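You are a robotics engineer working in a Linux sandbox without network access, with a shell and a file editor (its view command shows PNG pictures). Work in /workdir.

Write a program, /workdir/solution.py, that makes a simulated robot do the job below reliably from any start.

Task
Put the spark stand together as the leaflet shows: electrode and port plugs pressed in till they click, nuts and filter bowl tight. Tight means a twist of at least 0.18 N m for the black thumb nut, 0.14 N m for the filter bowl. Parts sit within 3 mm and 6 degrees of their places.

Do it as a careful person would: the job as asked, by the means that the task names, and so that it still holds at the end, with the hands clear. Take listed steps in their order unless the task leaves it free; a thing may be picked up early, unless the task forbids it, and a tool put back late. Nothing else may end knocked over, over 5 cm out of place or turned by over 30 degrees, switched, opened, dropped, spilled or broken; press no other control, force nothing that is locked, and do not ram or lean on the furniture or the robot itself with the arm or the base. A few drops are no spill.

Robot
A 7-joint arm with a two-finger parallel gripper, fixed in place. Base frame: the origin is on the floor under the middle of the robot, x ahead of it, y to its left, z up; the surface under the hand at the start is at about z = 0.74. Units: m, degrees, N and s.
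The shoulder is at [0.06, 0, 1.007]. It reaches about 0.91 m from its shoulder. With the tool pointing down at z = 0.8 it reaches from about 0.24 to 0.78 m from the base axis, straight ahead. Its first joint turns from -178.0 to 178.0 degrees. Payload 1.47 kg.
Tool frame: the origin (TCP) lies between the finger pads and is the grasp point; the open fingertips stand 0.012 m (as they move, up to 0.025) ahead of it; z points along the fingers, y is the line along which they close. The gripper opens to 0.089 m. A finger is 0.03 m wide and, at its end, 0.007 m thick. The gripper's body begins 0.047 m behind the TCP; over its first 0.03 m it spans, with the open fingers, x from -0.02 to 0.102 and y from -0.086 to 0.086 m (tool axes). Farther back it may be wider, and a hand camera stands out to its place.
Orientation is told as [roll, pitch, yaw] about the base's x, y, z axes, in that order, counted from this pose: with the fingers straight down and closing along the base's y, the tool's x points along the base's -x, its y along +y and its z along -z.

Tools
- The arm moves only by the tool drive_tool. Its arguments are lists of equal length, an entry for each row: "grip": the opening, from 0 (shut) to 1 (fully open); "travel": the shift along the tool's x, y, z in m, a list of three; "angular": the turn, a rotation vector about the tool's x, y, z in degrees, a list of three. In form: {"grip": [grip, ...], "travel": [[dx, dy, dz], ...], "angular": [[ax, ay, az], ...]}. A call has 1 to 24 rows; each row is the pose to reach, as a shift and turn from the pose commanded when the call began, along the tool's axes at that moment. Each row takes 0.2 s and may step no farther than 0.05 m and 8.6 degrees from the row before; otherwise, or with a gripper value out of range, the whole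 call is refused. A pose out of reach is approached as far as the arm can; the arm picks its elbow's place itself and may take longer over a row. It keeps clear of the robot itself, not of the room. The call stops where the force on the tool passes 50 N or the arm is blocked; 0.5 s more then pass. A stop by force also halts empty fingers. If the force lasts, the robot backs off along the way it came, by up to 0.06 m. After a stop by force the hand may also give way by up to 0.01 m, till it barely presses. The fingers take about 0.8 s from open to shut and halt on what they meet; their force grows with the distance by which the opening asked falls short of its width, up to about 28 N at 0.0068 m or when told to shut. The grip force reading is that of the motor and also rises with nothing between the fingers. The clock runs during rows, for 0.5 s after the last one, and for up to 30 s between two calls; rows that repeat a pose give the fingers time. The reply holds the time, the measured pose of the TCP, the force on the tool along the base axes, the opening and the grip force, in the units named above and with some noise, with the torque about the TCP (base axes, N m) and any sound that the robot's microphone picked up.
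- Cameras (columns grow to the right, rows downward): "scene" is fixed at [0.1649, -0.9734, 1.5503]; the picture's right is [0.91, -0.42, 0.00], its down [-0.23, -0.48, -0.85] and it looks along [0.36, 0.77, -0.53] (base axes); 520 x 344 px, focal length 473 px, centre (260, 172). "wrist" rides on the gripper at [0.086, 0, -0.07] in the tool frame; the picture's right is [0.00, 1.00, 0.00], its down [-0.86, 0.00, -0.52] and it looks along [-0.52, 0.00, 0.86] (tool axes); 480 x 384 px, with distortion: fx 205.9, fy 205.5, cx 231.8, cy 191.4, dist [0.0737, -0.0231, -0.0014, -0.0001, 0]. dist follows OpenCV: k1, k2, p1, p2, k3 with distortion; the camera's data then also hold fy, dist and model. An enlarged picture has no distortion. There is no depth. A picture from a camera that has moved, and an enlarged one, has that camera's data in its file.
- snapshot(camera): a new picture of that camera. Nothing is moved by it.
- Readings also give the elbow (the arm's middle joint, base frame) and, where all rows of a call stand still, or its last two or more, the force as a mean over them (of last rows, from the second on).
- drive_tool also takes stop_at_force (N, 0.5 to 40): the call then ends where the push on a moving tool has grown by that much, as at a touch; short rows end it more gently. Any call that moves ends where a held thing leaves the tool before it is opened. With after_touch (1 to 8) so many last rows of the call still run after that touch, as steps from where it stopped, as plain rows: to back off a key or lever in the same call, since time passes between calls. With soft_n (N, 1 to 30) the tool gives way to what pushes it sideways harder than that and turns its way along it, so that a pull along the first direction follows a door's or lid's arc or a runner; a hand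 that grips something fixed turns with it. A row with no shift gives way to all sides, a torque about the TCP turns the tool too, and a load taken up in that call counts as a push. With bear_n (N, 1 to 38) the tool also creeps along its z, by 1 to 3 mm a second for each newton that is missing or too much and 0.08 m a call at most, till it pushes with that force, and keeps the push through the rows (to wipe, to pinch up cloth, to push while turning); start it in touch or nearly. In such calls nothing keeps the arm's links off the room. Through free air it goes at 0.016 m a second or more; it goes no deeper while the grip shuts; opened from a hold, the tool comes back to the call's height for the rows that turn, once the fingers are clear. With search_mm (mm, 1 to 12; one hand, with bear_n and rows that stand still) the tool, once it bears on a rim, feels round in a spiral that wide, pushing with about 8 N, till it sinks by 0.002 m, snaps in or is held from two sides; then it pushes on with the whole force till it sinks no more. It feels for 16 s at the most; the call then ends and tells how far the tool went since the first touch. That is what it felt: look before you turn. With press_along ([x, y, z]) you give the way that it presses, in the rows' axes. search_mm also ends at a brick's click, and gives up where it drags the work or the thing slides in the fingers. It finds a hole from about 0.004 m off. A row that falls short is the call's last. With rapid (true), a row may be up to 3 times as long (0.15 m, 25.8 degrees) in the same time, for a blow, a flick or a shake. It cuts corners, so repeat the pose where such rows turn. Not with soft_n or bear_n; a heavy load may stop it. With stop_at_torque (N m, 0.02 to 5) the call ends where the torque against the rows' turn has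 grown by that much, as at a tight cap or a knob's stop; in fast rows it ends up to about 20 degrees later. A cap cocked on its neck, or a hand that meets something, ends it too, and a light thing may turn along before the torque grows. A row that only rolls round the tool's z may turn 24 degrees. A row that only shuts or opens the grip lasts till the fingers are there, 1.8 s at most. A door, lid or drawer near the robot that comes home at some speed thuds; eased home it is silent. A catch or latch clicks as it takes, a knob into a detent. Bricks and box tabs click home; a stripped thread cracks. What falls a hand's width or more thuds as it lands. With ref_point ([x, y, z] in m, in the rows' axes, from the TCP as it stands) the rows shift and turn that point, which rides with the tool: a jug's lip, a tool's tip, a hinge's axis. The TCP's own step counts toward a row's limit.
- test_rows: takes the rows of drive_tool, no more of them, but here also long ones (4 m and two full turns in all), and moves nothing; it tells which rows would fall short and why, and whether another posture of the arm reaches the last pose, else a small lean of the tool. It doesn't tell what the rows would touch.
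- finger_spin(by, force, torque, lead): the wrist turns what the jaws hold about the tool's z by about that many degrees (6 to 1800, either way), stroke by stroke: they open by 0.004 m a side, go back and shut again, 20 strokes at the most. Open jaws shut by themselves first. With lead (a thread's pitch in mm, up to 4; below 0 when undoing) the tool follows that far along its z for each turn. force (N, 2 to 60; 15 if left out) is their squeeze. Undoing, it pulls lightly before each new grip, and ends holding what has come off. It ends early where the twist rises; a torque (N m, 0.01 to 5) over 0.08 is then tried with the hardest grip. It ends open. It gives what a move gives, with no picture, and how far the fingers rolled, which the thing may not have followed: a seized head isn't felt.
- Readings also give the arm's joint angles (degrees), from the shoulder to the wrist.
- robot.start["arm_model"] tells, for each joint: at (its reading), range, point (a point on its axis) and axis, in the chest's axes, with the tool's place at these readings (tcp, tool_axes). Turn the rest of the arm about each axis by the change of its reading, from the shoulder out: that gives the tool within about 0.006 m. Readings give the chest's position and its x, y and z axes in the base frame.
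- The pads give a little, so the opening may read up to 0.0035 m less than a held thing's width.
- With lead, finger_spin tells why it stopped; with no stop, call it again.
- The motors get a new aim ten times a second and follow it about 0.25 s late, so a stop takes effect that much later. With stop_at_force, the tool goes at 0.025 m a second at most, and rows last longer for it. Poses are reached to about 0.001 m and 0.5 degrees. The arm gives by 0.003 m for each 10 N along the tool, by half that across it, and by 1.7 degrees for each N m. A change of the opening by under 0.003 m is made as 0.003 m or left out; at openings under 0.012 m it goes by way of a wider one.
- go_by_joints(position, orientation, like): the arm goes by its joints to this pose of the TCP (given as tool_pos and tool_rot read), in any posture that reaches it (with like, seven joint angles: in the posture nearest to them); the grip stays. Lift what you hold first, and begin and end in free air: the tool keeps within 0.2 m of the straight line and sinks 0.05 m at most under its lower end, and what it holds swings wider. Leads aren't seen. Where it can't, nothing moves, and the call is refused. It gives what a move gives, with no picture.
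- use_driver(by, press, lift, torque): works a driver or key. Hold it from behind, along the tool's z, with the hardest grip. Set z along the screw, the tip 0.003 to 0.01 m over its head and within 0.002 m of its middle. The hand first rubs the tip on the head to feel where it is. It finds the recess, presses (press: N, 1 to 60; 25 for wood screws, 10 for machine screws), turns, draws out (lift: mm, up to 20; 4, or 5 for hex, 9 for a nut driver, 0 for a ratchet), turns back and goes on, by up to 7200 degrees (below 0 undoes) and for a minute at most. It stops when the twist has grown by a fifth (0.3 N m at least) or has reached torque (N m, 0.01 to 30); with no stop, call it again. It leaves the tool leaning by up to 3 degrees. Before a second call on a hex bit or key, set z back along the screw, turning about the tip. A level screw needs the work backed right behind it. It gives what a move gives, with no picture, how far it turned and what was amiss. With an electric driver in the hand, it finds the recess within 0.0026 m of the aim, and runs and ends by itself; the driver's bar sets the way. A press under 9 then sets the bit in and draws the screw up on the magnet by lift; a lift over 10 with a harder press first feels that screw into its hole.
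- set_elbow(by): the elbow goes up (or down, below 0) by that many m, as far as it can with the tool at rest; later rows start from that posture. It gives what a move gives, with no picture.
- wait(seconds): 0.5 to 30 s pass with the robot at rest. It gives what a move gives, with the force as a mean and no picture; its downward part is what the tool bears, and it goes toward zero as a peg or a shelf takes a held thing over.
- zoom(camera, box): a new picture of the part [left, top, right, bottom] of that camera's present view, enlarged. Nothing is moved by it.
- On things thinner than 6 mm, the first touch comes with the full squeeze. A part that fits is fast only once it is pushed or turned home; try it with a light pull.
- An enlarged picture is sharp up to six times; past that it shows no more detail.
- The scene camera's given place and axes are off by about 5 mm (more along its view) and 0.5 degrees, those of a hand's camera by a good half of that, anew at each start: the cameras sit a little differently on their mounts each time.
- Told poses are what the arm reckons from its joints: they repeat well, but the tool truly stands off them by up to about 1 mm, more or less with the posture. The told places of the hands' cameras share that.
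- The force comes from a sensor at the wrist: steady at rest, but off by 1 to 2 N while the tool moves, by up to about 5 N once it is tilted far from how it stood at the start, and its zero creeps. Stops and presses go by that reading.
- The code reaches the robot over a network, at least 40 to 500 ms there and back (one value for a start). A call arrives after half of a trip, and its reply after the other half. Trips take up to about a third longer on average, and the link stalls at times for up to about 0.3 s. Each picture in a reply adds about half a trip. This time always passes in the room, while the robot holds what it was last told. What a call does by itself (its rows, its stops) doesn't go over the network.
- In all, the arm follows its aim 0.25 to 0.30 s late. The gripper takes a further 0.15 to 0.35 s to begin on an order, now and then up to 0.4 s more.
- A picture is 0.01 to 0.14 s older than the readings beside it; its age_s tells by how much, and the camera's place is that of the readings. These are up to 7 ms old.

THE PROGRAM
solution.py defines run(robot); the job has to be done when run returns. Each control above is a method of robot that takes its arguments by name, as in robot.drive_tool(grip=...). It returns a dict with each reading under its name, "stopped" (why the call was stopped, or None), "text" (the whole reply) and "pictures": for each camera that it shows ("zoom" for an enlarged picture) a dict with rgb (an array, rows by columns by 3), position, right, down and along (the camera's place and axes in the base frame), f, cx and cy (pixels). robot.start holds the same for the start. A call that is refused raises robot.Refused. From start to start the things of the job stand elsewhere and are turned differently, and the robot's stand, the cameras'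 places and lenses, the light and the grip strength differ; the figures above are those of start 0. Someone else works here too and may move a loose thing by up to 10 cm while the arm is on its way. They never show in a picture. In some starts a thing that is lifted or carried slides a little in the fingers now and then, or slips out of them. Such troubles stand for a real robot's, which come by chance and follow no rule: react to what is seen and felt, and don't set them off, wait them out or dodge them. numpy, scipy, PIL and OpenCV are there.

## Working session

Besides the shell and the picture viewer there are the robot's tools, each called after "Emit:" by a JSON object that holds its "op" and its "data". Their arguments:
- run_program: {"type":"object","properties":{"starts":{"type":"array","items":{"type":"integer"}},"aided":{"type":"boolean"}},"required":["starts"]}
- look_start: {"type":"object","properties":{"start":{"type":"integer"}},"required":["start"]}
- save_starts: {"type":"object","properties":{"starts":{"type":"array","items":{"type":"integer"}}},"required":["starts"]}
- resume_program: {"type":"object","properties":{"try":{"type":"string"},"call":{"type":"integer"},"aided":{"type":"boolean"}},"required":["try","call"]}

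Start 0 reads:
clock: 0.0
tool_pos: [0.4546, 0.0878, 1.0054]
tool_rot: [0.0, 0.0, -0.1]
wrist_force: [0.0, 0.0, 0.0]
torque: [0.0, 0.0, 0.0]
opening: 0.0888
gripper_force: 0.1
joint angles: [93.8, -42.0, -63.2, 122.5, -37.1, 81.6, -135.7]
elbow: [0.1181, -0.1751, 1.241]
chest position: [-0.0001, 0.0, 1.0069]
chest axes: [[1.0, -0.0002, 0.0], [0.0002, 1.0, 0.0], [0.0, 0.0, 1.0]]
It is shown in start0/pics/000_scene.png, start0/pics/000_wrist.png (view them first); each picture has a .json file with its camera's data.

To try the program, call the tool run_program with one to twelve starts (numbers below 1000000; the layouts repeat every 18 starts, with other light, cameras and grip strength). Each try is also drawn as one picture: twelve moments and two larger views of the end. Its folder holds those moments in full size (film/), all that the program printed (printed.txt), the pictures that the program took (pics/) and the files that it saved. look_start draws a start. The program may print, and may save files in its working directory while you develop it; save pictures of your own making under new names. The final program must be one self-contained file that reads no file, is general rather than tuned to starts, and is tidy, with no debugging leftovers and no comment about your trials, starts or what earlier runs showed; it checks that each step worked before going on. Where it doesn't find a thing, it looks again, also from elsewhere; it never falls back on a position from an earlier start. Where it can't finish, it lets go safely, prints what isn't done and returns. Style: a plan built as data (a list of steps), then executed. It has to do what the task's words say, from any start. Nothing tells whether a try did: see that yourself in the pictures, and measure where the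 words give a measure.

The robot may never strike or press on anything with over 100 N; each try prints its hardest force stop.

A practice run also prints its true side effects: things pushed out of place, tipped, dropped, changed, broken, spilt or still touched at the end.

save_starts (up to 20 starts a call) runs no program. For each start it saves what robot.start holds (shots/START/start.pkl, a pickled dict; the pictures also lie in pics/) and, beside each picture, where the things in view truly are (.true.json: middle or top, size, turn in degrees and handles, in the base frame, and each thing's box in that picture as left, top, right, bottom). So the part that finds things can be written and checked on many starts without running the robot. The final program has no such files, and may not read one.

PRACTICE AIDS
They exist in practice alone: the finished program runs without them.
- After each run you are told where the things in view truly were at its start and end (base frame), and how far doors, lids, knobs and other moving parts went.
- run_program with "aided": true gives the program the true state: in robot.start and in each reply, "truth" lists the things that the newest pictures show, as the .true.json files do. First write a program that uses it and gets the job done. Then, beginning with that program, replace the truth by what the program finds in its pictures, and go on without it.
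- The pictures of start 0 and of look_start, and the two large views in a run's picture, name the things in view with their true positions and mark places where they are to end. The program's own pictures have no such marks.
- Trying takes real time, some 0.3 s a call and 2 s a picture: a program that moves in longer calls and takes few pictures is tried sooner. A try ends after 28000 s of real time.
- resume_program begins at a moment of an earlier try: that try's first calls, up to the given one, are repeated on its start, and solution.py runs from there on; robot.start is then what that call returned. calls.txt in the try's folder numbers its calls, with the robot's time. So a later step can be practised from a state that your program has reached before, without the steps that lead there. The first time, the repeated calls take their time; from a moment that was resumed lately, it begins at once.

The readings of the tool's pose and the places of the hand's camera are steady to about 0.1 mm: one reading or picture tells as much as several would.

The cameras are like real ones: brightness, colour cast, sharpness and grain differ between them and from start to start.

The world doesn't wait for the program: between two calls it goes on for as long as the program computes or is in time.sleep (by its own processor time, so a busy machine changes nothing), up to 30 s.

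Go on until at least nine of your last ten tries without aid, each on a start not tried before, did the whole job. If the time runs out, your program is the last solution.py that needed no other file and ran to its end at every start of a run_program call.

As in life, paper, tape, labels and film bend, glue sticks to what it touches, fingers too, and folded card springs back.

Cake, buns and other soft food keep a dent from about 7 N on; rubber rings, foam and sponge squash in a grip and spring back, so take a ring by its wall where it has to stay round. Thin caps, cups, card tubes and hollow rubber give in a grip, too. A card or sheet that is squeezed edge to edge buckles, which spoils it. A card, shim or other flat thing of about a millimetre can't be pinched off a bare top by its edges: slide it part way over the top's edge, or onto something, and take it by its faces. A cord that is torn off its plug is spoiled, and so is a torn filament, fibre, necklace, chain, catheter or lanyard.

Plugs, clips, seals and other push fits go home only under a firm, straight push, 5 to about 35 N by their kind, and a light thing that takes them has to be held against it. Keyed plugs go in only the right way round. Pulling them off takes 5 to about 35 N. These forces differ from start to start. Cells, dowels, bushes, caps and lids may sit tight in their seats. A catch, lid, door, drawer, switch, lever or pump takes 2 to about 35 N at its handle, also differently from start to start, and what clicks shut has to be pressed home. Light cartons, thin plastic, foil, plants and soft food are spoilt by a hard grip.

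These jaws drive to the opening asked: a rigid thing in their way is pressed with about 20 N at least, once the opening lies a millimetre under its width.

```bash
cd /workdir; ls -laR . | head -50; cat start0/pics/*.json
```

```text
.:
total 16
drwxr-xr-x  4 agent agent 4096 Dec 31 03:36 .
drwxr-xr-x 22 root  root  4096 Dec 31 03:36 ..
drwxr-xr-x  2 agent agent 4096 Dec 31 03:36 pics
drwxr-xr-x  3 agent agent 4096 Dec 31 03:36 start0

./pics:
total 8
drwxr-xr-x 2 agent agent 4096 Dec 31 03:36 .
drwxr-xr-x 4 agent agent 4096 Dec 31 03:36 ..

./start0:
total 12
drwxr-xr-x 3 agent agent 4096 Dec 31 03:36 .
drwxr-xr-x 4 agent agent 4096 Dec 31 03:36 ..
drwxr-xr-x 2 agent agent 4096 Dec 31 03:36 pics

./start0/pics:
total 580
drwxr-xr-x 2 agent agent   4096 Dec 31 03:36 .
drwxr-xr-x 3 agent agent   4096 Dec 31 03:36 ..
-rw-r--r-- 1 agent agent    197 Jan  1  1970 000_scene.json
-rw-r--r-- 1 agent agent 276613 Jan  1  1970 000_scene.png
-rw-r--r-- 1 agent agent    277 Jan  1  1970 000_wrist.json
-rw-r--r-- 1 agent agent 298306 Jan  1  1970 000_wrist.png
{"position": [0.1649, -0.9734, 1.5503], "right": [0.9054, -0.4246, 0.0], "down": [-0.2264, -0.4827, -0.846], "along": [0.3592, 0.766, -0.5332], "f": 472.6, "cx": 260.0, "cy": 172.0, "age_s": 0.096}{"position": [0.3681, 0.0879, 1.0761], "right": [0.0012, 1.0, -0.0009], "down": [0.8556, -0.0006, 0.5176], "along": [0.5176, -0.0014, -0.8556], "f": 205.9, "cx": 231.8, "cy": 191.4, "fy": 205.5, "dist": [0.0737, -0.0231, -0.0014, -0.0001, 0], "model": "radial", "age_s": 0.022}
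```

View /workdir/start0/pics/000_scene.png

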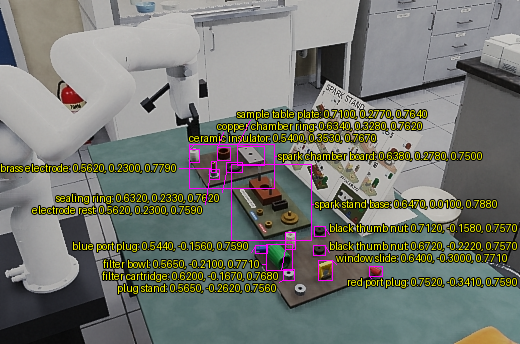

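View /workdir/start0/pics/000_wrist.png

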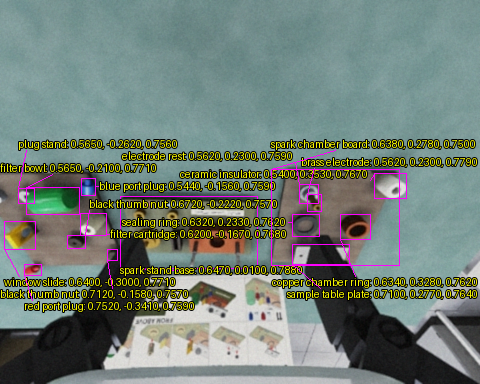

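Emit:
{"op": "save_starts", "data": {"starts": [0,1,2,3,4,5,6,7,8,9,10,11,12,13,14,15,16,17]}}

```text
shots/0: start.pkl, pics/000_scene.true.json, pics/000_wrist.true.json
shots/1: start.pkl, pics/000_scene.true.json, pics/000_wrist.true.json
shots/2: start.pkl, pics/000_scene.true.json, pics/000_wrist.true.json
shots/3: start.pkl, pics/000_scene.true.json, pics/000_wrist.true.json
shots/4: start.pkl, pics/000_scene.true.json, pics/000_wrist.true.json
shots/5: start.pkl, pics/000_scene.true.json, pics/000_wrist.true.json
shots/6: start.pkl, pics/000_scene.true.json, pics/000_wrist.true.json
shots/7: start.pkl, pics/000_scene.true.json, pics/000_wrist.true.json
shots/8: start.pkl, pics/000_scene.true.json, pics/000_wrist.true.json
shots/9: start.pkl, pics/000_scene.true.json, pics/000_wrist.true.json
shots/10: start.pkl, pics/000_scene.true.json, pics/000_wrist.true.json
shots/11: start.pkl, pics/000_scene.true.json, pics/000_wrist.true.json
shots/12: start.pkl, pics/000_scene.true.json, pics/000_wrist.true.json
shots/13: start.pkl, pics/000_scene.true.json, pics/000_wrist.true.json
shots/14: start.pkl, pics/000_scene.true.json, pics/000_wrist.true.json
shots/15: start.pkl, pics/000_scene.true.json, pics/000_wrist.true.json
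shots/16: start.pkl, pics/000_scene.true.json, pics/000_wrist.true.json
shots/17: start.pkl, pics/000_scene.true.json, pics/000_wrist.true.json
```

```bash
cd /workdir; ls -R shots | head -40; cat shots/0/pics/*scene*.true.json; nproc; free -g; python3 -V; python3 -c "import cv2, scipy, numpy; print(cv2.__version__, scipy.__version__, numpy.__version__)"; pip list 2>/dev/null
```

```text
shots:
0
1
10
11
12
13
14
15
16
17
2
3
4
5
6
7
8
9

shots/0:
pics
start.pkl

shots/0/pics:
000_scene.json
000_scene.png
000_scene.true.json
000_wrist.json
000_wrist.png
000_wrist.true.json

shots/1:
pics
start.pkl

shots/1/pics:
000_scene.json
000_scene.png
000_scene.true.json
{"time_s": 0.0, "things": [{"name": "spark stand base", "centre": [0.647, 0.01, 0.788], "size": [0.25, 0.14, 0.095], "yaw": -92.0, "tilt": 0, "foot_top_z": [0.74, 0.835], "box": [231, 164, 311, 240]}, {"name": "ceramic insulator", "centre": [0.54, 0.353, 0.767], "size": [0.03, 0.03, 0.034], "yaw": -96.0, "tilt": 0, "foot_top_z": [0.75, 0.784], "box": [189, 149, 199, 162]}, {"name": "sealing ring", "centre": [0.632, 0.233, 0.762], "size": [0.05, 0.048, 0.005], "yaw": -91.0, "tilt": 0, "foot_top_z": [0.76, 0.765], "box": [226, 162, 242, 172]}, {"name": "copper chamber ring", "centre": [0.634, 0.328, 0.762], "size": [0.042, 0.04, 0.024], "yaw": -91.0, "tilt": 0, "foot_top_z": [0.75, 0.774], "box": [217, 147, 230, 160]}, {"name": "sample table plate", "centre": [0.71, 0.277, 0.764], "size": [0.106, 0.052, 0.008], "yaw": -91.0, "tilt": 0, "foot_top_z": [0.76, 0.768], "box": [237, 146, 264, 165]}, {"name": "window slide", "centre": [0.64, -0.3, 0.771], "size": [0.008, 0.032, 0.042], "yaw": -90.0, "tilt": 0, "foot_top_z": [0.75, 0.792], "box": [318, 260, 332, 280]}, {"name": "filter cartridge", "centre": [0.62, -0.167,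 0.768], "size": [0.024, 0.023, 0.036], "yaw": -56.0, "tilt": 0, "foot_top_z": [0.75, 0.786], "box": [285, 232, 295, 249]}, {"name": "brass electrode", "centre": [0.562, 0.23, 0.779], "size": [0.012, 0.012, 0.051], "yaw": -91.0, "tilt": 0, "foot_top_z": [0.754, 0.805], "box": [211, 161, 216, 172]}, {"name": "black thumb nut", "centre": [0.672, -0.222, 0.757], "size": [0.028, 0.028, 0.015], "yaw": 37.0, "tilt": 0, "foot_top_z": [0.75, 0.765], "box": [313, 245, 325, 255]}, {"name": "black thumb nut", "centre": [0.712, -0.158, 0.757], "size": [0.028, 0.028, 0.015], "yaw": -8.0, "tilt": 0, "foot_top_z": [0.75, 0.765], "box": [314, 226, 325, 236]}, {"name": "filter bowl", "centre": [0.565, -0.21, 0.771], "size": [0.042, 0.042, 0.053], "yaw": 4.0, "tilt": 89, "foot_top_z": [0.745, 0.797], "box": [266, 244, 292, 270]}, {"name": "blue port plug", "centre": [0.544, -0.156, 0.759], "size": [0.018, 0.018, 0.028], "yaw": 72.0, "tilt": 90, "foot_top_z": [0.748, 0.769], "box": [255, 245, 267, 253]}, {"name": "red port plug", "centre": [0.752, -0.341, 0.759], "size": [0.018, 0.018, 0.028], "yaw": 21.0, "tilt": 90, "foot_top_z": [0.748, 0.769], "box": [369, 266, 382, 276]}, {"name": "electrode rest", "centre": [0.562, 0.23, 0.759], "size": [0.032, 0.032, 0.018], "yaw": -91.0, "tilt": 0, "foot_top_z": [0.75, 0.768], "box": [209, 169, 219, 179]}, {"name": "spark chamber board", "centre": [0.638, 0.278, 0.75], "size": [0.19, 0.23, 0.02], "yaw": -91.0, "tilt": 0, "foot_top_z": [0.74, 0.76], "box": [189, 144, 274, 188]}, {"name": "plug stand", "centre": [0.565, -0.262, 0.756], "size": [0.024, 0.024, 0.012], "yaw": -90.0, "tilt": 0, "foot_top_z": [0.75, 0.762], "box": [283, 269, 294, 280]}]}2
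               total        used        free      shared  buff/cache   available
Mem:               3           0           3           0           0           3
Swap:              0           0           0
Python 3.13.15
4.12.0 1.16.1 2.3.5
```

```bash
cd /workdir; cat > show.py <<'E'
import json,sys
for s in range(18):
    d=json.load(open(f'shots/{s}/pics/000_scene.true.json'))
    print('---',s)
    for t in d['things']:
        print('  %-22s'%t['name'],t['centre'],t['size'],t['yaw'],t['tilt'],t['foot_top_z'], {k:v for k,v in t.items() if k not in('name','centre','size','yaw','tilt','foot_top_z','box')} or '')
E
python3 show.py | head -170; python3 - <<'E'
import pickle
d=pickle.load(open('/workdir/shots/0/start.pkl','rb'))
for k,v in d.items():
    if k!='pictures': print(k,v)
print({k:(v.shape if k=='rgb' else v) for k,v in d['pictures']['wrist'].items()})
E
```

```text
--- 0
  spark stand base       [0.647, 0.01, 0.788] [0.25, 0.14, 0.095] -92.0 0 [0.74, 0.835] 
  ceramic insulator      [0.54, 0.353, 0.767] [0.03, 0.03, 0.034] -96.0 0 [0.75, 0.784] 
  sealing ring           [0.632, 0.233, 0.762] [0.05, 0.048, 0.005] -91.0 0 [0.76, 0.765] 
  copper chamber ring    [0.634, 0.328, 0.762] [0.042, 0.04, 0.024] -91.0 0 [0.75, 0.774] 
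  sample table plate     [0.71, 0.277, 0.764] [0.106, 0.052, 0.008] -91.0 0 [0.76, 0.768] 
  window slide           [0.64, -0.3, 0.771] [0.008, 0.032, 0.042] -90.0 0 [0.75, 0.792] 
  filter cartridge       [0.62, -0.167, 0.768] [0.024, 0.023, 0.036] -56.0 0 [0.75, 0.786] 
  brass electrode        [0.562, 0.23, 0.779] [0.012, 0.012, 0.051] -91.0 0 [0.754, 0.805] 
  black thumb nut        [0.672, -0.222, 0.757] [0.028, 0.028, 0.015] 37.0 0 [0.75, 0.765] 
  black thumb nut        [0.712, -0.158, 0.757] [0.028, 0.028, 0.015] -8.0 0 [0.75, 0.765] 
  filter bowl            [0.565, -0.21, 0.771] [0.042, 0.042, 0.053] 4.0 89 [0.745, 0.797] 
  blue port plug         [0.544, -0.156, 0.759] [0.018, 0.018, 0.028] 72.0 90 [0.748, 0.769] 
  red port plug          [0.752, -0.341, 0.759] [0.018, 0.018, 0.028] 21.0 90 [0.748, 0.769] 
  electrode rest         [0.562, 0.23, 0.759] [0.032, 0.032, 0.018] -91.0 0 [0.75, 0.768] 
  spark chamber board    [0.638, 0.278, 0.75] [0.19, 0.23, 0.02] -91.0 0 [0.74, 0.76] 
  plug stand             [0.565, -0.262, 0.756] [0.024, 0.024, 0.012] -90.0 0 [0.75, 0.762] 
--- 1
  spark stand base       [0.542, -0.135, 0.788] [0.25, 0.14, 0.095] -164.0 0 [0.74, 0.835] 
  ceramic insulator      [0.591, 0.242, 0.767] [0.03, 0.03, 0.034] -81.0 0 [0.75, 0.784] 
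  sealing ring           [0.595, 0.14, 0.762] [0.05, 0.048, 0.005] -83.0 0 [0.76, 0.765] 
  copper chamber ring    [0.678, 0.103, 0.762] [0.042, 0.04, 0.024] 22.0 0 [0.75, 0.774] 
  sample table plate     [0.666, 0.193, 0.764] [0.106, 0.052, 0.008] -83.0 0 [0.76, 0.768] 
  window slide           [0.59, -0.4, 0.771] [0.008, 0.032, 0.042] -90.0 0 [0.75, 0.792] 
  filter cartridge       [0.646, -0.272, 0.768] [0.024, 0.023, 0.036] -174.0 0 [0.75, 0.786] 
  brass electrode        [0.526, 0.127, 0.779] [0.012, 0.012, 0.051] -83.0 0 [0.754, 0.805] 
  black thumb nut        [0.678, -0.355, 0.757] [0.028, 0.028, 0.015] 159.0 0 [0.75, 0.765] 
  black thumb nut        [0.62, -0.349, 0.757] [0.028, 0.028, 0.015] 144.0 0 [0.75, 0.765] 
  filter bowl            [0.548, -0.291, 0.771] [0.042, 0.042, 0.053] -50.0 90 [0.75, 0.792] 
  blue port plug         [0.515, -0.362, 0.766] [0.018, 0.018, 0.028] -90.0 0 [0.752, 0.78] 
  red port plug          [0.714, -0.248, 0.749] [0.018, 0.018, 0.028] -108.0 90 [0.74, 0.758] 
  plug stand             [0.515, -0.362, 0.756] [0.024, 0.024, 0.012] -90.0 0 [0.75, 0.762] 
  plug stand             [0.515, -0.417, 0.756] [0.024, 0.024, 0.012] -90.0 0 [0.75, 0.762] 
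  argon line board       [0.59, -0.35, 0.75] [0.19, 0.23, 0.02] -90.0 0 [0.74, 0.76] 
--- 2
  spark stand base       [0.579, 0.018, 0.788] [0.25, 0.14, 0.095] -84.0 0 [0.74, 0.835] 
  ceramic insulator      [0.533, 0.353, 0.767] [0.03, 0.03, 0.034] 6.0 0 [0.75, 0.784] 
  sealing ring           [0.635, 0.225, 0.762] [0.05, 0.048, 0.005] -90.0 0 [0.76, 0.765] 
  copper chamber ring    [0.686, 0.373, 0.759] [0.042, 0.04, 0.024] 81.0 24 [0.739, 0.78] 
  sample table plate     [0.712, 0.27, 0.764] [0.106, 0.052, 0.008] -90.0 0 [0.76, 0.768] 
  window slide           [0.644, -0.303, 0.771] [0.008, 0.032, 0.042] -91.0 0 [0.75, 0.792] 
  filter cartridge       [0.542, -0.169, 0.768] [0.024, 0.023, 0.036] -36.0 0 [0.75, 0.786] 
  brass electrode        [0.565, 0.22, 0.779] [0.012, 0.012, 0.051] -90.0 0 [0.754, 0.805] 
  black thumb nut        [0.723, -0.204, 0.757] [0.028, 0.028, 0.015] -91.0 0 [0.75, 0.765] 
  black thumb nut        [0.657, -0.263, 0.757] [0.028, 0.028, 0.015] -175.0 0 [0.75, 0.765] 
  filter bowl            [0.601, -0.142, 0.767] [0.042, 0.042, 0.053] 42.0 74 [0.734, 0.8] 
  blue port plug         [0.582, -0.222, 0.759] [0.018, 0.018, 0.028] -71.0 90 [0.75, 0.769] 
  red port plug          [0.743, -0.157, 0.759] [0.018, 0.018, 0.028] -175.0 90 [0.748, 0.769] 
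  electrode rest         [0.565, 0.22, 0.759] [0.032, 0.032, 0.018] -90.0 0 [0.75, 0.768] 
  plug stand             [0.569, -0.264, 0.756] [0.024, 0.024, 0.012] -91.0 0 [0.75, 0.762] 
  argon line board       [0.645, -0.253, 0.75] [0.19, 0.23, 0.02] -91.0 0 [0.74, 0.76] 
--- 3
  spark stand base       [0.649, 0.077, 0.788] [0.25, 0.14, 0.095] -88.0 0 [0.74, 0.835] 
  ceramic insulator      [0.516, 0.443, 0.754] [0.03, 0.03, 0.034] -154.0 90 [0.733, 0.776] 
  sealing ring           [0.635, 0.275, 0.762] [0.05, 0.048, 0.005] -90.0 0 [0.76, 0.765] 
  copper chamber ring    [0.634, 0.397, 0.762] [0.042, 0.04, 0.024] 165.0 0 [0.75, 0.774] 
  sample table plate     [0.712, 0.32, 0.764] [0.106, 0.052, 0.008] -90.0 0 [0.76, 0.768] 
  window slide           [0.64, -0.25, 0.771] [0.008, 0.032, 0.042] -90.0 0 [0.75, 0.792] 
  filter cartridge       [0.558, -0.077, 0.751] [0.024, 0.023, 0.036] -6.0 90 [0.735, 0.768] 
  brass electrode        [0.565, 0.27, 0.779] [0.012, 0.012, 0.051] -90.0 0 [0.754, 0.805] 
  black thumb nut        [0.63, -0.14, 0.757] [0.028, 0.028, 0.015] -32.0 0 [0.75, 0.765] 
  black thumb nut        [0.651, -0.204, 0.757] [0.028, 0.028, 0.015] 106.0 0 [0.75, 0.765] 
  filter bowl            [0.565, -0.145, 0.776] [0.042, 0.042, 0.053] -90.0 0 [0.75, 0.803] 
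  blue port plug         [0.512, -0.066, 0.749] [0.018, 0.018, 0.028] -12.0 90 [0.739, 0.759] 
  red port plug          [0.735, -0.295, 0.759] [0.018, 0.018, 0.028] 34.0 90 [0.75, 0.768] 
  electrode rest         [0.565, 0.27, 0.759] [0.032, 0.032, 0.018] -90.0 0 [0.75, 0.768] 
  spark chamber board    [0.64, 0.32, 0.75] [0.19, 0.23, 0.02] -90.0 0 [0.74, 0.76] 
--- 4
  spark stand base       [0.6, 0.067, 0.788] [0.25, 0.14, 0.095] -88.0 0 [0.74, 0.835] 
  ceramic insulator      [0.505, 0.389, 0.767] [0.03, 0.03, 0.034] -60.0 0 [0.75, 0.784] 
  sealing ring           [0.593, 0.274, 0.762] [0.05, 0.048, 0.005] -96.0 0 [0.76, 0.765] 
  copper chamber ring    [0.632, 0.41, 0.762] [0.042, 0.04, 0.024] -105.0 0 [0.75, 0.774] 
  sample table plate     [0.674, 0.311, 0.764] [0.106, 0.052, 0.008] -96.0 0 [0.76, 0.768] 
  window slide           [0.59, -0.25, 0.771] [0.008, 0.032, 0.042] -90.0 0 [0.75, 0.792] 
  filter cartridge       [0.671, -0.209, 0.768] [0.024, 0.023, 0.036] 135.0 0 [0.75, 0.786] 
  brass electrode        [0.523, 0.276, 0.779] [0.012, 0.012, 0.051] -96.0 0 [0.754, 0.805] 
  black thumb nut        [0.679, -0.16, 0.757] [0.028, 0.028, 0.015] 61.0 0 [0.75, 0.765] 
  black thumb nut        [0.576, -0.201, 0.757] [0.028, 0.028, 0.015] -168.0 0 [0.75, 0.765] 
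  filter bowl            [0.515, -0.145, 0.776] [0.042, 0.042, 0.053] -90.0 0 [0.75, 0.803] 
  blue port plug         [0.609, -0.143, 0.759] [0.018, 0.018, 0.028] 94.0 90 [0.75, 0.768] 
  red port plug          [0.664, -0.289, 0.759] [0.018, 0.018, 0.028] -126.0 90 [0.75, 0.768] 
  plug stand             [0.515, -0.212, 0.756] [0.024, 0.024, 0.012] -90.0 0 [0.75, 0.762] 
  plug stand             [0.515, -0.267, 0.756] [0.024, 0.024, 0.012] -90.0 0 [0.75, 0.762] 
  argon line board       [0.59, -0.2, 0.75] [0.19, 0.23, 0.02] -90.0 0 [0.74, 0.76] 
--- 5
  spark stand base       [0.518, -0.026, 0.788] [0.25, 0.14, 0.095] -172.0 0 [0.74, 0.835] 
  ceramic insulator      [0.443, 0.334, 0.755] [0.03, 0.03, 0.034] -93.0 90 [0.734, 0.776] 
  sealing ring           [0.583, 0.199, 0.762] [0.05, 0.048, 0.005] -93.0 0 [0.76, 0.765] 
  copper chamber ring    [0.691, 0.34, 0.76] [0.042, 0.04, 0.024] -166.0 27 [0.738, 0.782] 
  sample table plate     [0.663, 0.24, 0.764] [0.106, 0.052, 0.008] -93.0 0 [0.76, 0.768] 
  window slide           [0.579, -0.302, 0.771] [0.008, 0.032, 0.042] -91.0 0 [0.75, 0.792] 
  filter cartridge       [0.594, -0.245, 0.768] [0.024, 0.023, 0.036] -34.0 0 [0.75, 0.786] 
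  brass electrode        [0.513, 0.198, 0.779] [0.012, 0.012, 0.051] -93.0 0 [0.754, 0.805] 
  black thumb nut        [0.672, -0.151, 0.752] [0.028, 0.028, 0.015] 14.0 53 [0.733, 0.771] 
  black thumb nut        [0.657, -0.304, 0.757] [0.028, 0.028, 0.015] -91.0 0 [0.75, 0.765] 
  filter bowl            [0.586, -0.175, 0.771] [0.042, 0.042, 0.053] 133.0 89 [0.744, 0.798] 
  blue port plug         [0.631, -0.256, 0.759] [0.018, 0.018, 0.028] -178.0 90 [0.749, 0.769] 
  red port plug          [0.717, -0.261, 0.749] [0.018, 0.018, 0.028] -15.0 90 [0.736, 0.762] 
  plug stand             [0.505, -0.263, 0.756] [0.024, 0.024, 0.012] -91.0 0 [0.75, 0.762] 
  electrode rest         [0.513, 0.198, 0.759] [0.032, 0.032, 0.018] -93.0 0 [0.75, 0.768] 
  argon line board       [0.58, -0.253, 0.75] [0.19, 0.23, 0.02] -91.0 0 [0.74, 0.76] 
--- 6
  spark stand base       [0.543, -0.106, 0.788] [0.25, 0.14, 0.095] -35.0 0 [0.74, 0.835] 
  ceramic insulator      [0.499, 0.286, 0.754] [0.03, 0.03, 0.034] 2.0 90 [0.736, 0.773] 
  sealing ring           [0.603, 0.109, 0.762] [0.05, 0.048, 0.005] -92.0 0 [0.76, 0.765] 
  copper chamber ring    [0.599, 0.219, 0.762] [0.042, 0.04, 0.024] 29.0 0 [0.75, 0.774] 
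  sample table plate     [0.681, 0.151, 0.764] [0.106, 0.052, 0.008] -92.0 0 [0.76, 0.768] 
  window slide           [0.59, -0.4, 0.771] [0.008, 0.032, 0.042] -90.0 0 [0.75, 0.792] 
  filter cartridge       [0.606, -0.272, 0.768] [0.024, 0.023, 0.036] -176.0 0 [0.75, 0.786] 
  brass electrode        [0.533, 0.106, 0.779] [0.012, 0.012, 0.051] -92.0 0 [0.754, 0.805] 
  black thumb nut        [0.614, -0.361, 0.757] [0.028, 0.028, 0.015] -14.0 0 [0.75, 0.765] 
  black thumb nut        [0.668, -0.4, 0.757] [0.028, 0.028, 0.015] -90.0 0 [0.75, 0.765] 
  filter bowl            [0.493, -0.28, 0.771] [0.042, 0.042, 0.053] -97.0 90 [0.75, 0.792] 
  blue port plug         [0.643, -0.294, 0.759] [0.018, 0.018, 0.028] -92.0 90 [0.75, 0.768] 
  red port plug          [0.739, -0.327, 0.749] [0.018, 0.018, 0.028] 41.0 90 [0.736, 0.761] 
  plug stand             [0.515, -0.362, 0.756] [0.024, 0.024, 0.012] -90.0 0 [0.75, 0.762] 
  electrode rest         [0.533, 0.106, 0.759] [0.032, 0.032, 0.018] -92.0 0 [0.75, 0.768] 
  argon line board       [0.59, -0.35, 0.75] [0.19, 0.23, 0.02] -90.0 0 [0.74, 0.76] 
--- 7
  spark stand base       [0.585, 0.081, 0.788] [0.25, 0.14, 0.095] 3.0 0 [0.74, 0.835] 
  ceramic insulator      [0.702, 0.385, 0.767] [0.03, 0.03, 0.034] 141.0 0 [0.75, 0.784] 
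  sealing ring           [0.591, 0.259, 0.762] [0.05, 0.048, 0.005] -95.0 0 [0.76, 0.765] 
  copper chamber ring    [0.598, 0.37, 0.762] [0.042, 0.04, 0.024] 131.0 0 [0.75, 0.774] 
  sample table plate     [0.671, 0.297, 0.764] [0.106, 0.052, 0.008] -95.0 0 [0.76, 0.768] 
  window slide           [0.59, -0.25, 0.771] [0.008, 0.032, 0.042] -90.0 0 [0.75, 0.792] 
  filter cartridge       [0.575, -0.181, 0.768] [0.024, 0.023, 0.036] -104.0 0 [0.75, 0.786] 
  brass electrode        [0.521, 0.26, 0.779] [0.012, 0.012, 0.051] -95.0 0 [0.754, 0.805] 
  black thumb nut        [0.621, -0.125, 0.757] [0.028, 0.028, 0.015] 25.0 0 [0.75, 0.765] 
  black thumb nut        [0.613, -0.069, 0.747] [0.028, 0.028, 0.015] -167.0 0 [0.74, 0.755] 
  filter bowl            [0.515, -0.145, 0.776] [0.042, 0.042, 0.053] -90.0 0 [0.75, 0.803] 
  blue port plug         [0.654, -0.178, 0.759] [0.018, 0.018, 0.028] -167.0 90 [0.75, 0.768] 
  red port plug          [0.63, -0.275, 0.759] [0.018, 0.018, 0.028] -180.0 90 [0.75, 0.768] 
  electrode rest         [0.521, 0.26, 0.759] [0.032, 0.032, 0.018] -95.0 0 [0.75, 0.768] 
--- 8
  spark stand base       [0.558, -0.033, 0.788] [0.25, 0.14, 0.095] -170.0 0 [0.74, 0.835] 
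  ceramic insulator      [0.563, 0.266, 0.767] [0.03, 0.03, 0.034] -96.0 0 [0.75, 0.784] 
  sealing ring           [0.635, 0.225, 0.762] [0.05, 0.048, 0.005] -90.0 0 [0.76, 0.765] 
  copper chamber ring    [0.622, 0.374, 0.759] [0.042, 0.04, 0.024] -127.0 23 [0.737, 0.781] 
  sample table plate     [0.712, 0.27, 0.764] [0.106, 0.052, 0.008] -90.0 0 [0.76, 0.768] 
  window slide           [0.647, -0.292, 0.771] [0.008, 0.032, 0.042] -89.0 0 [0.75, 0.792] 
  filter cartridge       [0.646, -0.192, 0.768] [0.024, 0.023, 0.036] -89.0 0 [0.75, 0.786] 
  brass electrode        [0.565, 0.22, 0.779] [0.012, 0.012, 0.051] -90.0 0 [0.754, 0.805] 
  black thumb nut        [0.725, -0.238, 0.757] [0.028, 0.028, 0.015] 89.0 0 [0.75, 0.765] 
  black thumb nut        [0.67, -0.252, 0.757] [0.028, 0.028, 0.015] -179.0 0 [0.75, 0.765] 
  filter bowl            [0.733, -0.147, 0.771] [0.042, 0.042, 0.053] -174.0 90 [0.75, 0.792] 
  blue port plug         [0.608, -0.252, 0.759] [0.018, 0.018, 0.028] -98.0 90 [0.75, 0.768] 
  red port plug          [0.63, -0.325, 0.759] [0.018, 0.018, 0.028] 171.0 90 [0.75, 0.768] 
  electrode rest         [0.565, 0.22, 0.759] [0.032, 0.032, 0.018] -90.0 0 [0.75, 0.768] 
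  spark chamber board    [0.64, 0.27, 0.75] [0.19, 0.23, 0.02] -90.0 0 [0.74, 0.76] 
--- 9
  spark stand base       [0.653, 0.073, 0.788] [0.25, 0.14, 0.095] -95.0 0 [0.74, 0.835] 
  ceramic insulator      [0.502, 0.426, 0.754] [0.03, 0.03, 0.034] 56.0 90 [0.736, 0.773] 
  sealing ring           [0.635, 0.275, 0.762] [0.05, 0.048, 0.005] -90.0 0 [0.76, 0.765] 
  copper chamber ring    [0.68, 0.422, 0.76] [0.042, 0.04, 0.024] -116.0 27 [0.737, 0.783] 
  sample table plate     [0.712, 0.32, 0.764] [0.106, 0.052, 0.008] -90.0 0 [0.76, 0.768] 
  window slide           [0.64, -0.25, 0.771] [0.008, 0.032, 0.042] -90.0 0 [0.75, 0.792] 
  filter cartridge       [0.671, -0.189, 0.768] [0.024, 0.023, 0.036] -15.0 0 [0.75, 0.786] 
  brass electrode        [0.565, 0.27, 0.779] [0.012, 0.012, 0.051] -90.0 0 [0.754, 0.805] 
  black thumb nut        [0.59, -0.095, 0.75] [0.028, 0.028, 0.015] -97.0 16 [0.738, 0.761] 
  black thumb nut        [0.694, -0.097, 0.752] [0.028, 0.028, 0.015] -14.0 53 [0.733, 0.771] 
  filter bowl            [0.552, -0.152, 0.771] [0.042, 0.042, 0.053] 84.0 90 [0.746, 0.795] 
  blue port plug         [0.644, -0.112, 0.759] [0.018, 0.018, 0.028] 93.0 90 [0.748, 0.769] 
  red port plug          [0.562, -0.318, 0.749] [0.018, 0.018, 0.028] -62.0 90 [0.736, 0.761] 
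  plug stand             [0.565, -0.212, 0.756] [0.024, 0.024, 0.012] -90.0 0 [0.75, 0.762] 
  plug stand             [0.565, -0.267, 0.756] [0.024, 0.024, 0.012] -90.0 0 [0.75, 0.762] 
  argon line board       [0.64, -0.2, 0.75] [0.19, 0.23, 0.02] -90.0 0 [0.74, 0.76] 
--- 10
  spark stand base       [0.527, -0.045, 0.788] [0.25, 0.14, 0.095] -1.0 0 [0.74, 0.835] 
  ceramic insulator      [0.487, 0.242, 0.767] [0.03, 0.03, 0.034] 80.0 0 [0.75, 0.784] 
  sealing ring           [0.601, 0.141, 0.762] [0.05, 0.048, 0.005] -81.0 0 [0.76, 0.765] 
stopped None
text clock: 0.0
tool_pos: [0.4546, 0.0878, 1.0054]
tool_rot: [0.0, 0.0, -0.1]
wrist_force: [0.0, 0.0, 0.0]
torque: [0.0, 0.0, 0.0]
opening: 0.0888
gripper_force: 0.1
joint angles: [93.8, -42.0, -63.2, 122.5, -37.1, 81.6, -135.7]
elbow: [0.1181, -0.1751, 1.241]
chest position: [-0.0001, 0.0, 1.0069]
chest axes: [[1.0, -0.0002, 0.0], [0.0002, 1.0, 0.0], [0.0, 0.0, 1.0]]
clock 0.0
tool_pos [0.4546, 0.0878, 1.0054]
tool_rot [0.0, 0.0, -0.1]
wrist_force [0.0, 0.0, 0.0]
torque [0.0, 0.0, 0.0]
opening 0.0888
gripper_force 0.1
joint angles [93.8, -42.0, -63.2, 122.5, -37.1, 81.6, -135.7]
elbow [0.1181, -0.1751, 1.241]
chest position [-0.0001, 0.0, 1.0069]
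chest axes [[1.0, -0.0002, 0.0], [0.0002, 1.0, 0.0], [0.0, 0.0, 1.0]]
arm_model {'at': [93.77, -41.96, -63.16, 122.54, -37.1, 81.63, -135.65], 'range': [[-175.0, 175.0], [-116.0, 118.0], [-175.0, 175.0], [-3.0, 181.0], [-175.0, 175.0], [-95.0, 178.0], [-175.0, 175.0]], 'point': [[0.06, 0.0, 0.0], [0.06, 0.0, 0.0], [0.0729, -0.1955, 0.2179], [0.1185, -0.1748, 0.2337], [0.4001, 0.0346, 0.2451], [0.4001, 0.0346, 0.2451], [0.4545, 0.0877, 0.1481]], 'axis': [[0.0, 0.0, 1.0], [-0.9978, -0.0658, 0.0], [0.044, -0.6672, 0.7436], [-0.4942, 0.6323, 0.5966], [0.7082, 0.6908, -0.1455], [-0.6983, 0.7158, -0.0002], [0.0002, -0.0001, -1.0]], 'slides': [False, False, False, False, False, False, False], 'tcp': [0.4546, 0.0877, -0.0017], 'tool_axes': [[-1.0, 0.001, -0.0002], [0.001, 1.0, -0.0001], [0.0002, -0.0001, -1.0]]}
{'position': array([0.3681, 0.0879, 1.0761]), 'right': array([ 1.2e-03,  1.0e+00, -9.0e-04]), 'down': array([ 8.556e-01, -6.000e-04,  5.176e-01]), 'along': array([ 0.5176, -0.0014, -0.8556]), 'f': 205.9, 'cx': 231.8, 'cy': 191.4, 'fy': 205.5, 'dist': array([ 0.0737, -0.0231, -0.0014, -0.0001,  0.    ]), 'model': 'radial', 'age_s': 0.022, 'rgb': (384, 480, 3)}Traceback (most recent call last):
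  File "/workdir/show.py", line 6, in <module>
    print('  %-22s'%t['name'],t['centre'],t['size'],t['yaw'],t['tilt'],t['foot_top_z'], {k:v for k,v in t.items() if k not in('name','centre','size','yaw','tilt','foot_top_z','box')} or '')
    ~~~~~^^^^^^^^^^^^^^^^^^^^^^^^^^^^^^^^^^^^^^^^^^^^^^^^^^^^^^^^^^^^^^^^^^^^^^^^^^^^^^^^^^^^^^^^^^^^^^^^^^^^^^^^^^^^^^^^^^^^^^^^^^^^^^^^^^^^^^^^^^^^^^^^^^^^^^^^^^^^^^^^^^^^^^^^^^^^^^^^^^^^
BrokenPipeError: [Errno 32] Broken pipe
```

```bash
cd /workdir; python3 - <<'E'
import cv2,numpy as np
ims=[cv2.imread(f'shots/{s}/pics/000_scene.png') for s in range(18)]
for k in range(2):
    rows=[np.hstack(ims[k*9+i*3:k*9+i*3+3]) for i in range(3)]
    cv2.imwrite(f'pics/scenes{k}.png',np.vstack(rows))
E
```

```text
(no output)
```

View /workdir/pics/scenes0.png

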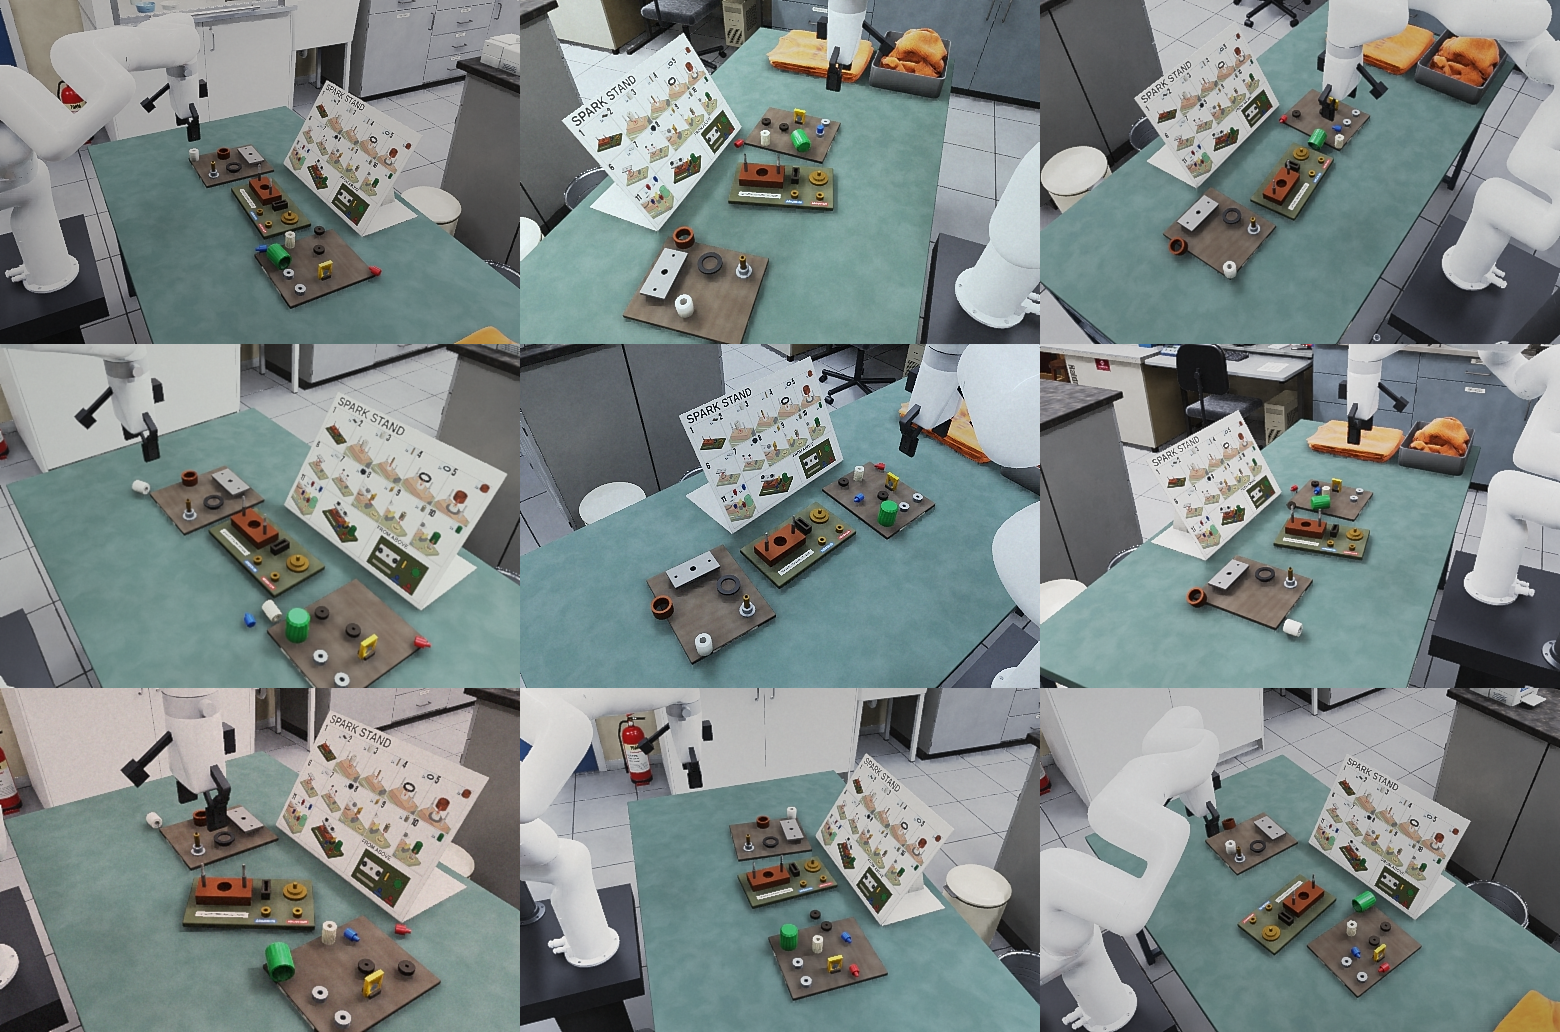

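View /workdir/pics/scenes1.png

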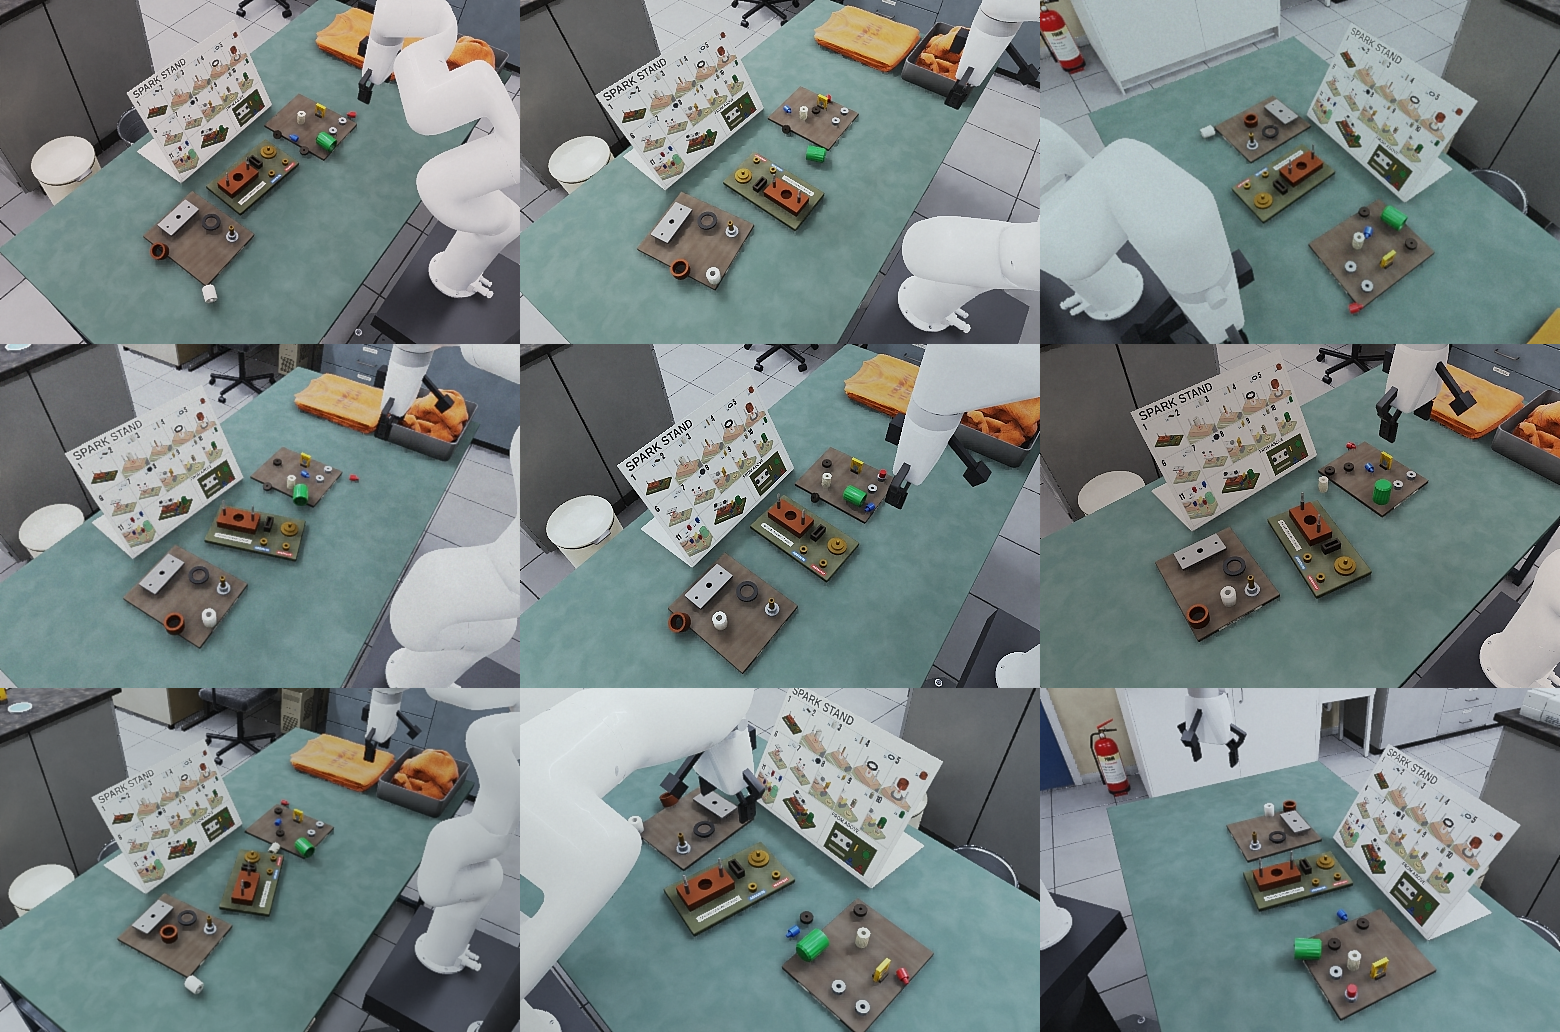

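```bash
cd /workdir; cat > show.py <<'E'
import json,sys
import collections
D=collections.defaultdict(list)
for s in range(18):
    seen={}
    for c in ('scene','wrist'):
        d=json.load(open(f'shots/{s}/pics/000_{c}.true.json'))
        for t in d['things']:
            seen[(t['name'],tuple(t['centre']))]=t
    for t in seen.values(): D[t['name']].append((s,t))
for n in sys.argv[1:]:
  for k in D:
    if n in k:
      print(k)
      print('; '.join('%d:%s y%d t%d'%(s,[round(x*1000) for x in t['centre']],t['yaw'],t['tilt']) for s,t in D[k]))
print(list(D))
E
python3 show.py base insul copper cartr nut bowl blue red board
cat > solution.py <<'E'
import numpy as np
def run(robot):
    p = robot.start["pictures"]["scene"]
    robot.zoom(camera="scene", box=[280,75,430,235])
    robot.zoom(camera="scene", box=[290,80,370,160])
    robot.zoom(camera="scene", box=[345,105,425,185])
    robot.zoom(camera="scene", box=[280,130,360,210])
    robot.zoom(camera="scene", box=[320,155,400,235])
    r = robot.go_by_joints(position=[0.62,0.0,1.0], orientation=[0,-35,0])
    print(r["text"])
    robot.snapshot(camera="wrist")
    robot.snapshot(camera="scene")
E
```

```text
spark stand base
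0:[647, 10, 788] y-92 t0; 1:[542, -135, 788] y-164 t0; 2:[579, 18, 788] y-84 t0; 3:[649, 77, 788] y-88 t0; 4:[600, 67, 788] y-88 t0; 5:[518, -26, 788] y-172 t0; 6:[543, -106, 788] y-35 t0; 7:[585, 81, 788] y3 t0; 8:[558, -33, 788] y-170 t0; 9:[653, 73, 788] y-95 t0; 10:[527, -45, 788] y-1 t0; 11:[536, 36, 788] y-175 t0; 12:[556, -129, 788] y-160 t0; 13:[632, -24, 788] y177 t0; 14:[517, 79, 788] y165 t0; 15:[592, 68, 788] y-66 t0; 16:[535, 11, 788] y-11 t0; 17:[391, -496, 788] y-51 t0
ceramic insulator
0:[540, 353, 767] y-96 t0; 1:[591, 242, 767] y-81 t0; 2:[533, 353, 767] y6 t0; 3:[516, 443, 754] y-154 t90; 4:[505, 389, 767] y-60 t0; 5:[443, 334, 755] y-93 t90; 6:[499, 286, 754] y2 t90; 7:[702, 385, 767] y141 t0; 8:[563, 266, 767] y-96 t0; 9:[502, 426, 754] y56 t90; 10:[487, 242, 767] y80 t0; 11:[449, 318, 755] y-90 t90; 12:[486, 150, 767] y-2 t0; 13:[642, 280, 767] y99 t0; 14:[531, 318, 767] y86 t0; 15:[495, 435, 755] y87 t90; 16:[489, 296, 767] y92 t0; 17:[649, -319, 767] y83 t0
copper chamber ring
0:[634, 328, 762] y-91 t0; 1:[678, 103, 762] y22 t0; 2:[686, 373, 759] y81 t24; 3:[634, 397, 762] y165 t0; 4:[632, 410, 762] y-105 t0; 5:[691, 340, 760] y-166 t27; 6:[599, 219, 762] y29 t0; 7:[598, 370, 762] y131 t0; 8:[622, 374, 759] y-127 t23; 9:[680, 422, 760] y-116 t27; 10:[563, 275, 762] y-64 t0; 11:[577, 279, 762] y106 t0; 12:[542, 203, 762] y-161 t0; 13:[715, 334, 760] y-67 t26; 14:[537, 389, 762] y58 t0; 15:[643, 362, 762] y-108 t0; 16:[605, 326, 759] y-21 t22; 17:[696, -371, 762] y138 t0
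filter cartridge
0:[620, -167, 768] y-56 t0; 1:[646, -272, 768] y-174 t0; 2:[542, -169, 768] y-36 t0; 3:[558, -77, 751] y-6 t90; 4:[671, -209, 768] y135 t0; 5:[594, -245, 768] y-34 t0; 6:[606, -272, 768] y-176 t0; 7:[575, -181, 768] y-104 t0; 8:[646, -192, 768] y-89 t0; 9:[671, -189, 768] y-15 t0; 10:[612, -323, 768] y-90 t0; 11:[568, -225, 768] y-99 t0; 12:[573, -337, 768] y16 t0; 13:[680, -204, 768] y26 t0; 14:[647, -68, 758] y122 t0; 15:[621, -81, 751] y-170 t90; 16:[622, -281, 768] y-10 t0; 17:[174, -684, 768] y-10 t0
black thumb nut
0:[672, -222, 757] y37 t0; 0:[712, -158, 757] y-8 t0; 1:[678, -355, 757] y159 t0; 1:[620, -349, 757] y144 t0; 2:[723, -204, 757] y-91 t0; 2:[657, -263, 757] y-175 t0; 3:[630, -140, 757] y-32 t0; 3:[651, -204, 757] y106 t0; 4:[679, -160, 757] y61 t0; 4:[576, -201, 757] y-168 t0; 5:[672, -151, 752] y14 t53; 5:[657, -304, 757] y-91 t0; 6:[614, -361, 757] y-14 t0; 6:[668, -400, 757] y-90 t0; 7:[621, -125, 757] y25 t0; 7:[613, -69, 747] y-167 t0; 8:[725, -238, 757] y89 t0; 8:[670, -252, 757] y-179 t0; 9:[590, -95, 750] y-97 t16; 9:[694, -97, 752] y-14 t53; 10:[624, -248, 752] y-128 t58; 10:[591, -365, 757] y91 t0; 11:[638, -169, 757] y-25 t0; 11:[668, -300, 757] y-90 t0; 12:[631, -295, 750] y-76 t17; 12:[665, -402, 757] y63 t0; 13:[675, -145, 753] y152 t62; 13:[719, -267, 757] y-139 t0; 14:[649, -167, 757] y-73 t0; 14:[673, -118, 757] y93 t0; 15:[645, -151, 757] y-44 t0; 15:[718, -250, 757] y-90 t0; 16:[590, -164, 747] y115 t0; 16:[676, -234, 757] y134 t0; 17:[284, -684, 757] y-94 t0; 17:[209, -636, 757] y-31 t0
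filter bowl
0:[565, -210, 771] y4 t89; 1:[548, -291, 771] y-50 t90; 2:[601, -142, 767] y42 t74; 3:[565, -145, 776] y-90 t0; 4:[515, -145, 776] y-90 t0; 5:[586, -175, 771] y133 t89; 6:[493, -280, 771] y-97 t90; 7:[515, -145, 776] y-90 t0; 8:[733, -147, 771] y-174 t90; 9:[552, -152, 771] y84 t90; 10:[491, -209, 761] y21 t90; 11:[679, -228, 771] y-145 t90; 12:[521, -306, 770] y37 t87; 13:[587, -199, 771] y99 t90; 14:[515, -145, 776] y-90 t0; 15:[538, -124, 770] y-117 t88; 16:[538, -225, 771] y-3 t90; 17:[171, -589, 771] y104 t90
blue port plug
0:[544, -156, 759] y72 t90; 1:[515, -362, 766] y-90 t0; 2:[582, -222, 759] y-71 t90; 3:[512, -66, 749] y-12 t90; 4:[609, -143, 759] y94 t90; 5:[631, -256, 759] y-178 t90; 6:[643, -294, 759] y-92 t90; 7:[654, -178, 759] y-167 t90; 8:[608, -252, 759] y-98 t90; 9:[644, -112, 759] y93 t90; 10:[666, -314, 759] y72 t90; 11:[605, -219, 759] y-69 t90; 12:[559, -402, 759] y-103 t90; 13:[538, -195, 759] y160 t90; 14:[606, -206, 759] y-108 t90; 15:[683, -199, 759] y-170 t90; 16:[544, -168, 749] y174 t90; 17:[303, -635, 749] y-131 t90
red port plug
0:[752, -341, 759] y21 t90; 1:[714, -248, 749] y-108 t90; 2:[743, -157, 759] y-175 t90; 3:[735, -295, 759] y34 t90; 4:[664, -289, 759] y-126 t90; 5:[717, -261, 749] y-15 t90; 6:[739, -327, 749] y41 t90; 7:[630, -275, 759] y-180 t90; 8:[630, -325, 759] y171 t90; 9:[562, -318, 749] y-62 t90; 10:[589, -440, 759] y27 t90; 11:[467, -338, 752] y-134 t105; 12:[431, -488, 749] y-75 t90; 13:[565, -317, 766] y-90 t0; 14:[711, -247, 752] y35 t107; 15:[732, -316, 749] y-79 t90; 16:[615, -384, 759] y153 t90; 17:[105, -694, 766] y-135 t0
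spark chamber board
0:[638, 278, 750] y-91 t0; 3:[640, 320, 750] y-90 t0; 8:[640, 270, 750] y-90 t0; 17:[567, -363, 750] y-136 t0
argon line board
1:[590, -350, 750] y-90 t0; 2:[645, -253, 750] y-91 t0; 4:[590, -200, 750] y-90 t0; 5:[580, -253, 750] y-91 t0; 6:[590, -350, 750] y-90 t0; 9:[640, -200, 750] y-90 t0; 12:[590, -400, 750] y-90 t0; 13:[640, -250, 750] y-90 t0; 14:[590, -200, 750] y-90 t0; 15:[640, -200, 750] y-90 t0
['spark stand base', 'ceramic insulator', 'sealing ring', 'copper chamber ring', 'sample table plate', 'window slide', 'filter cartridge', 'brass electrode', 'black thumb nut', 'filter bowl', 'blue port plug', 'red port plug', 'electrode rest', 'spark chamber board', 'plug stand', 'argon line board', 'spark stand leaflet']
```

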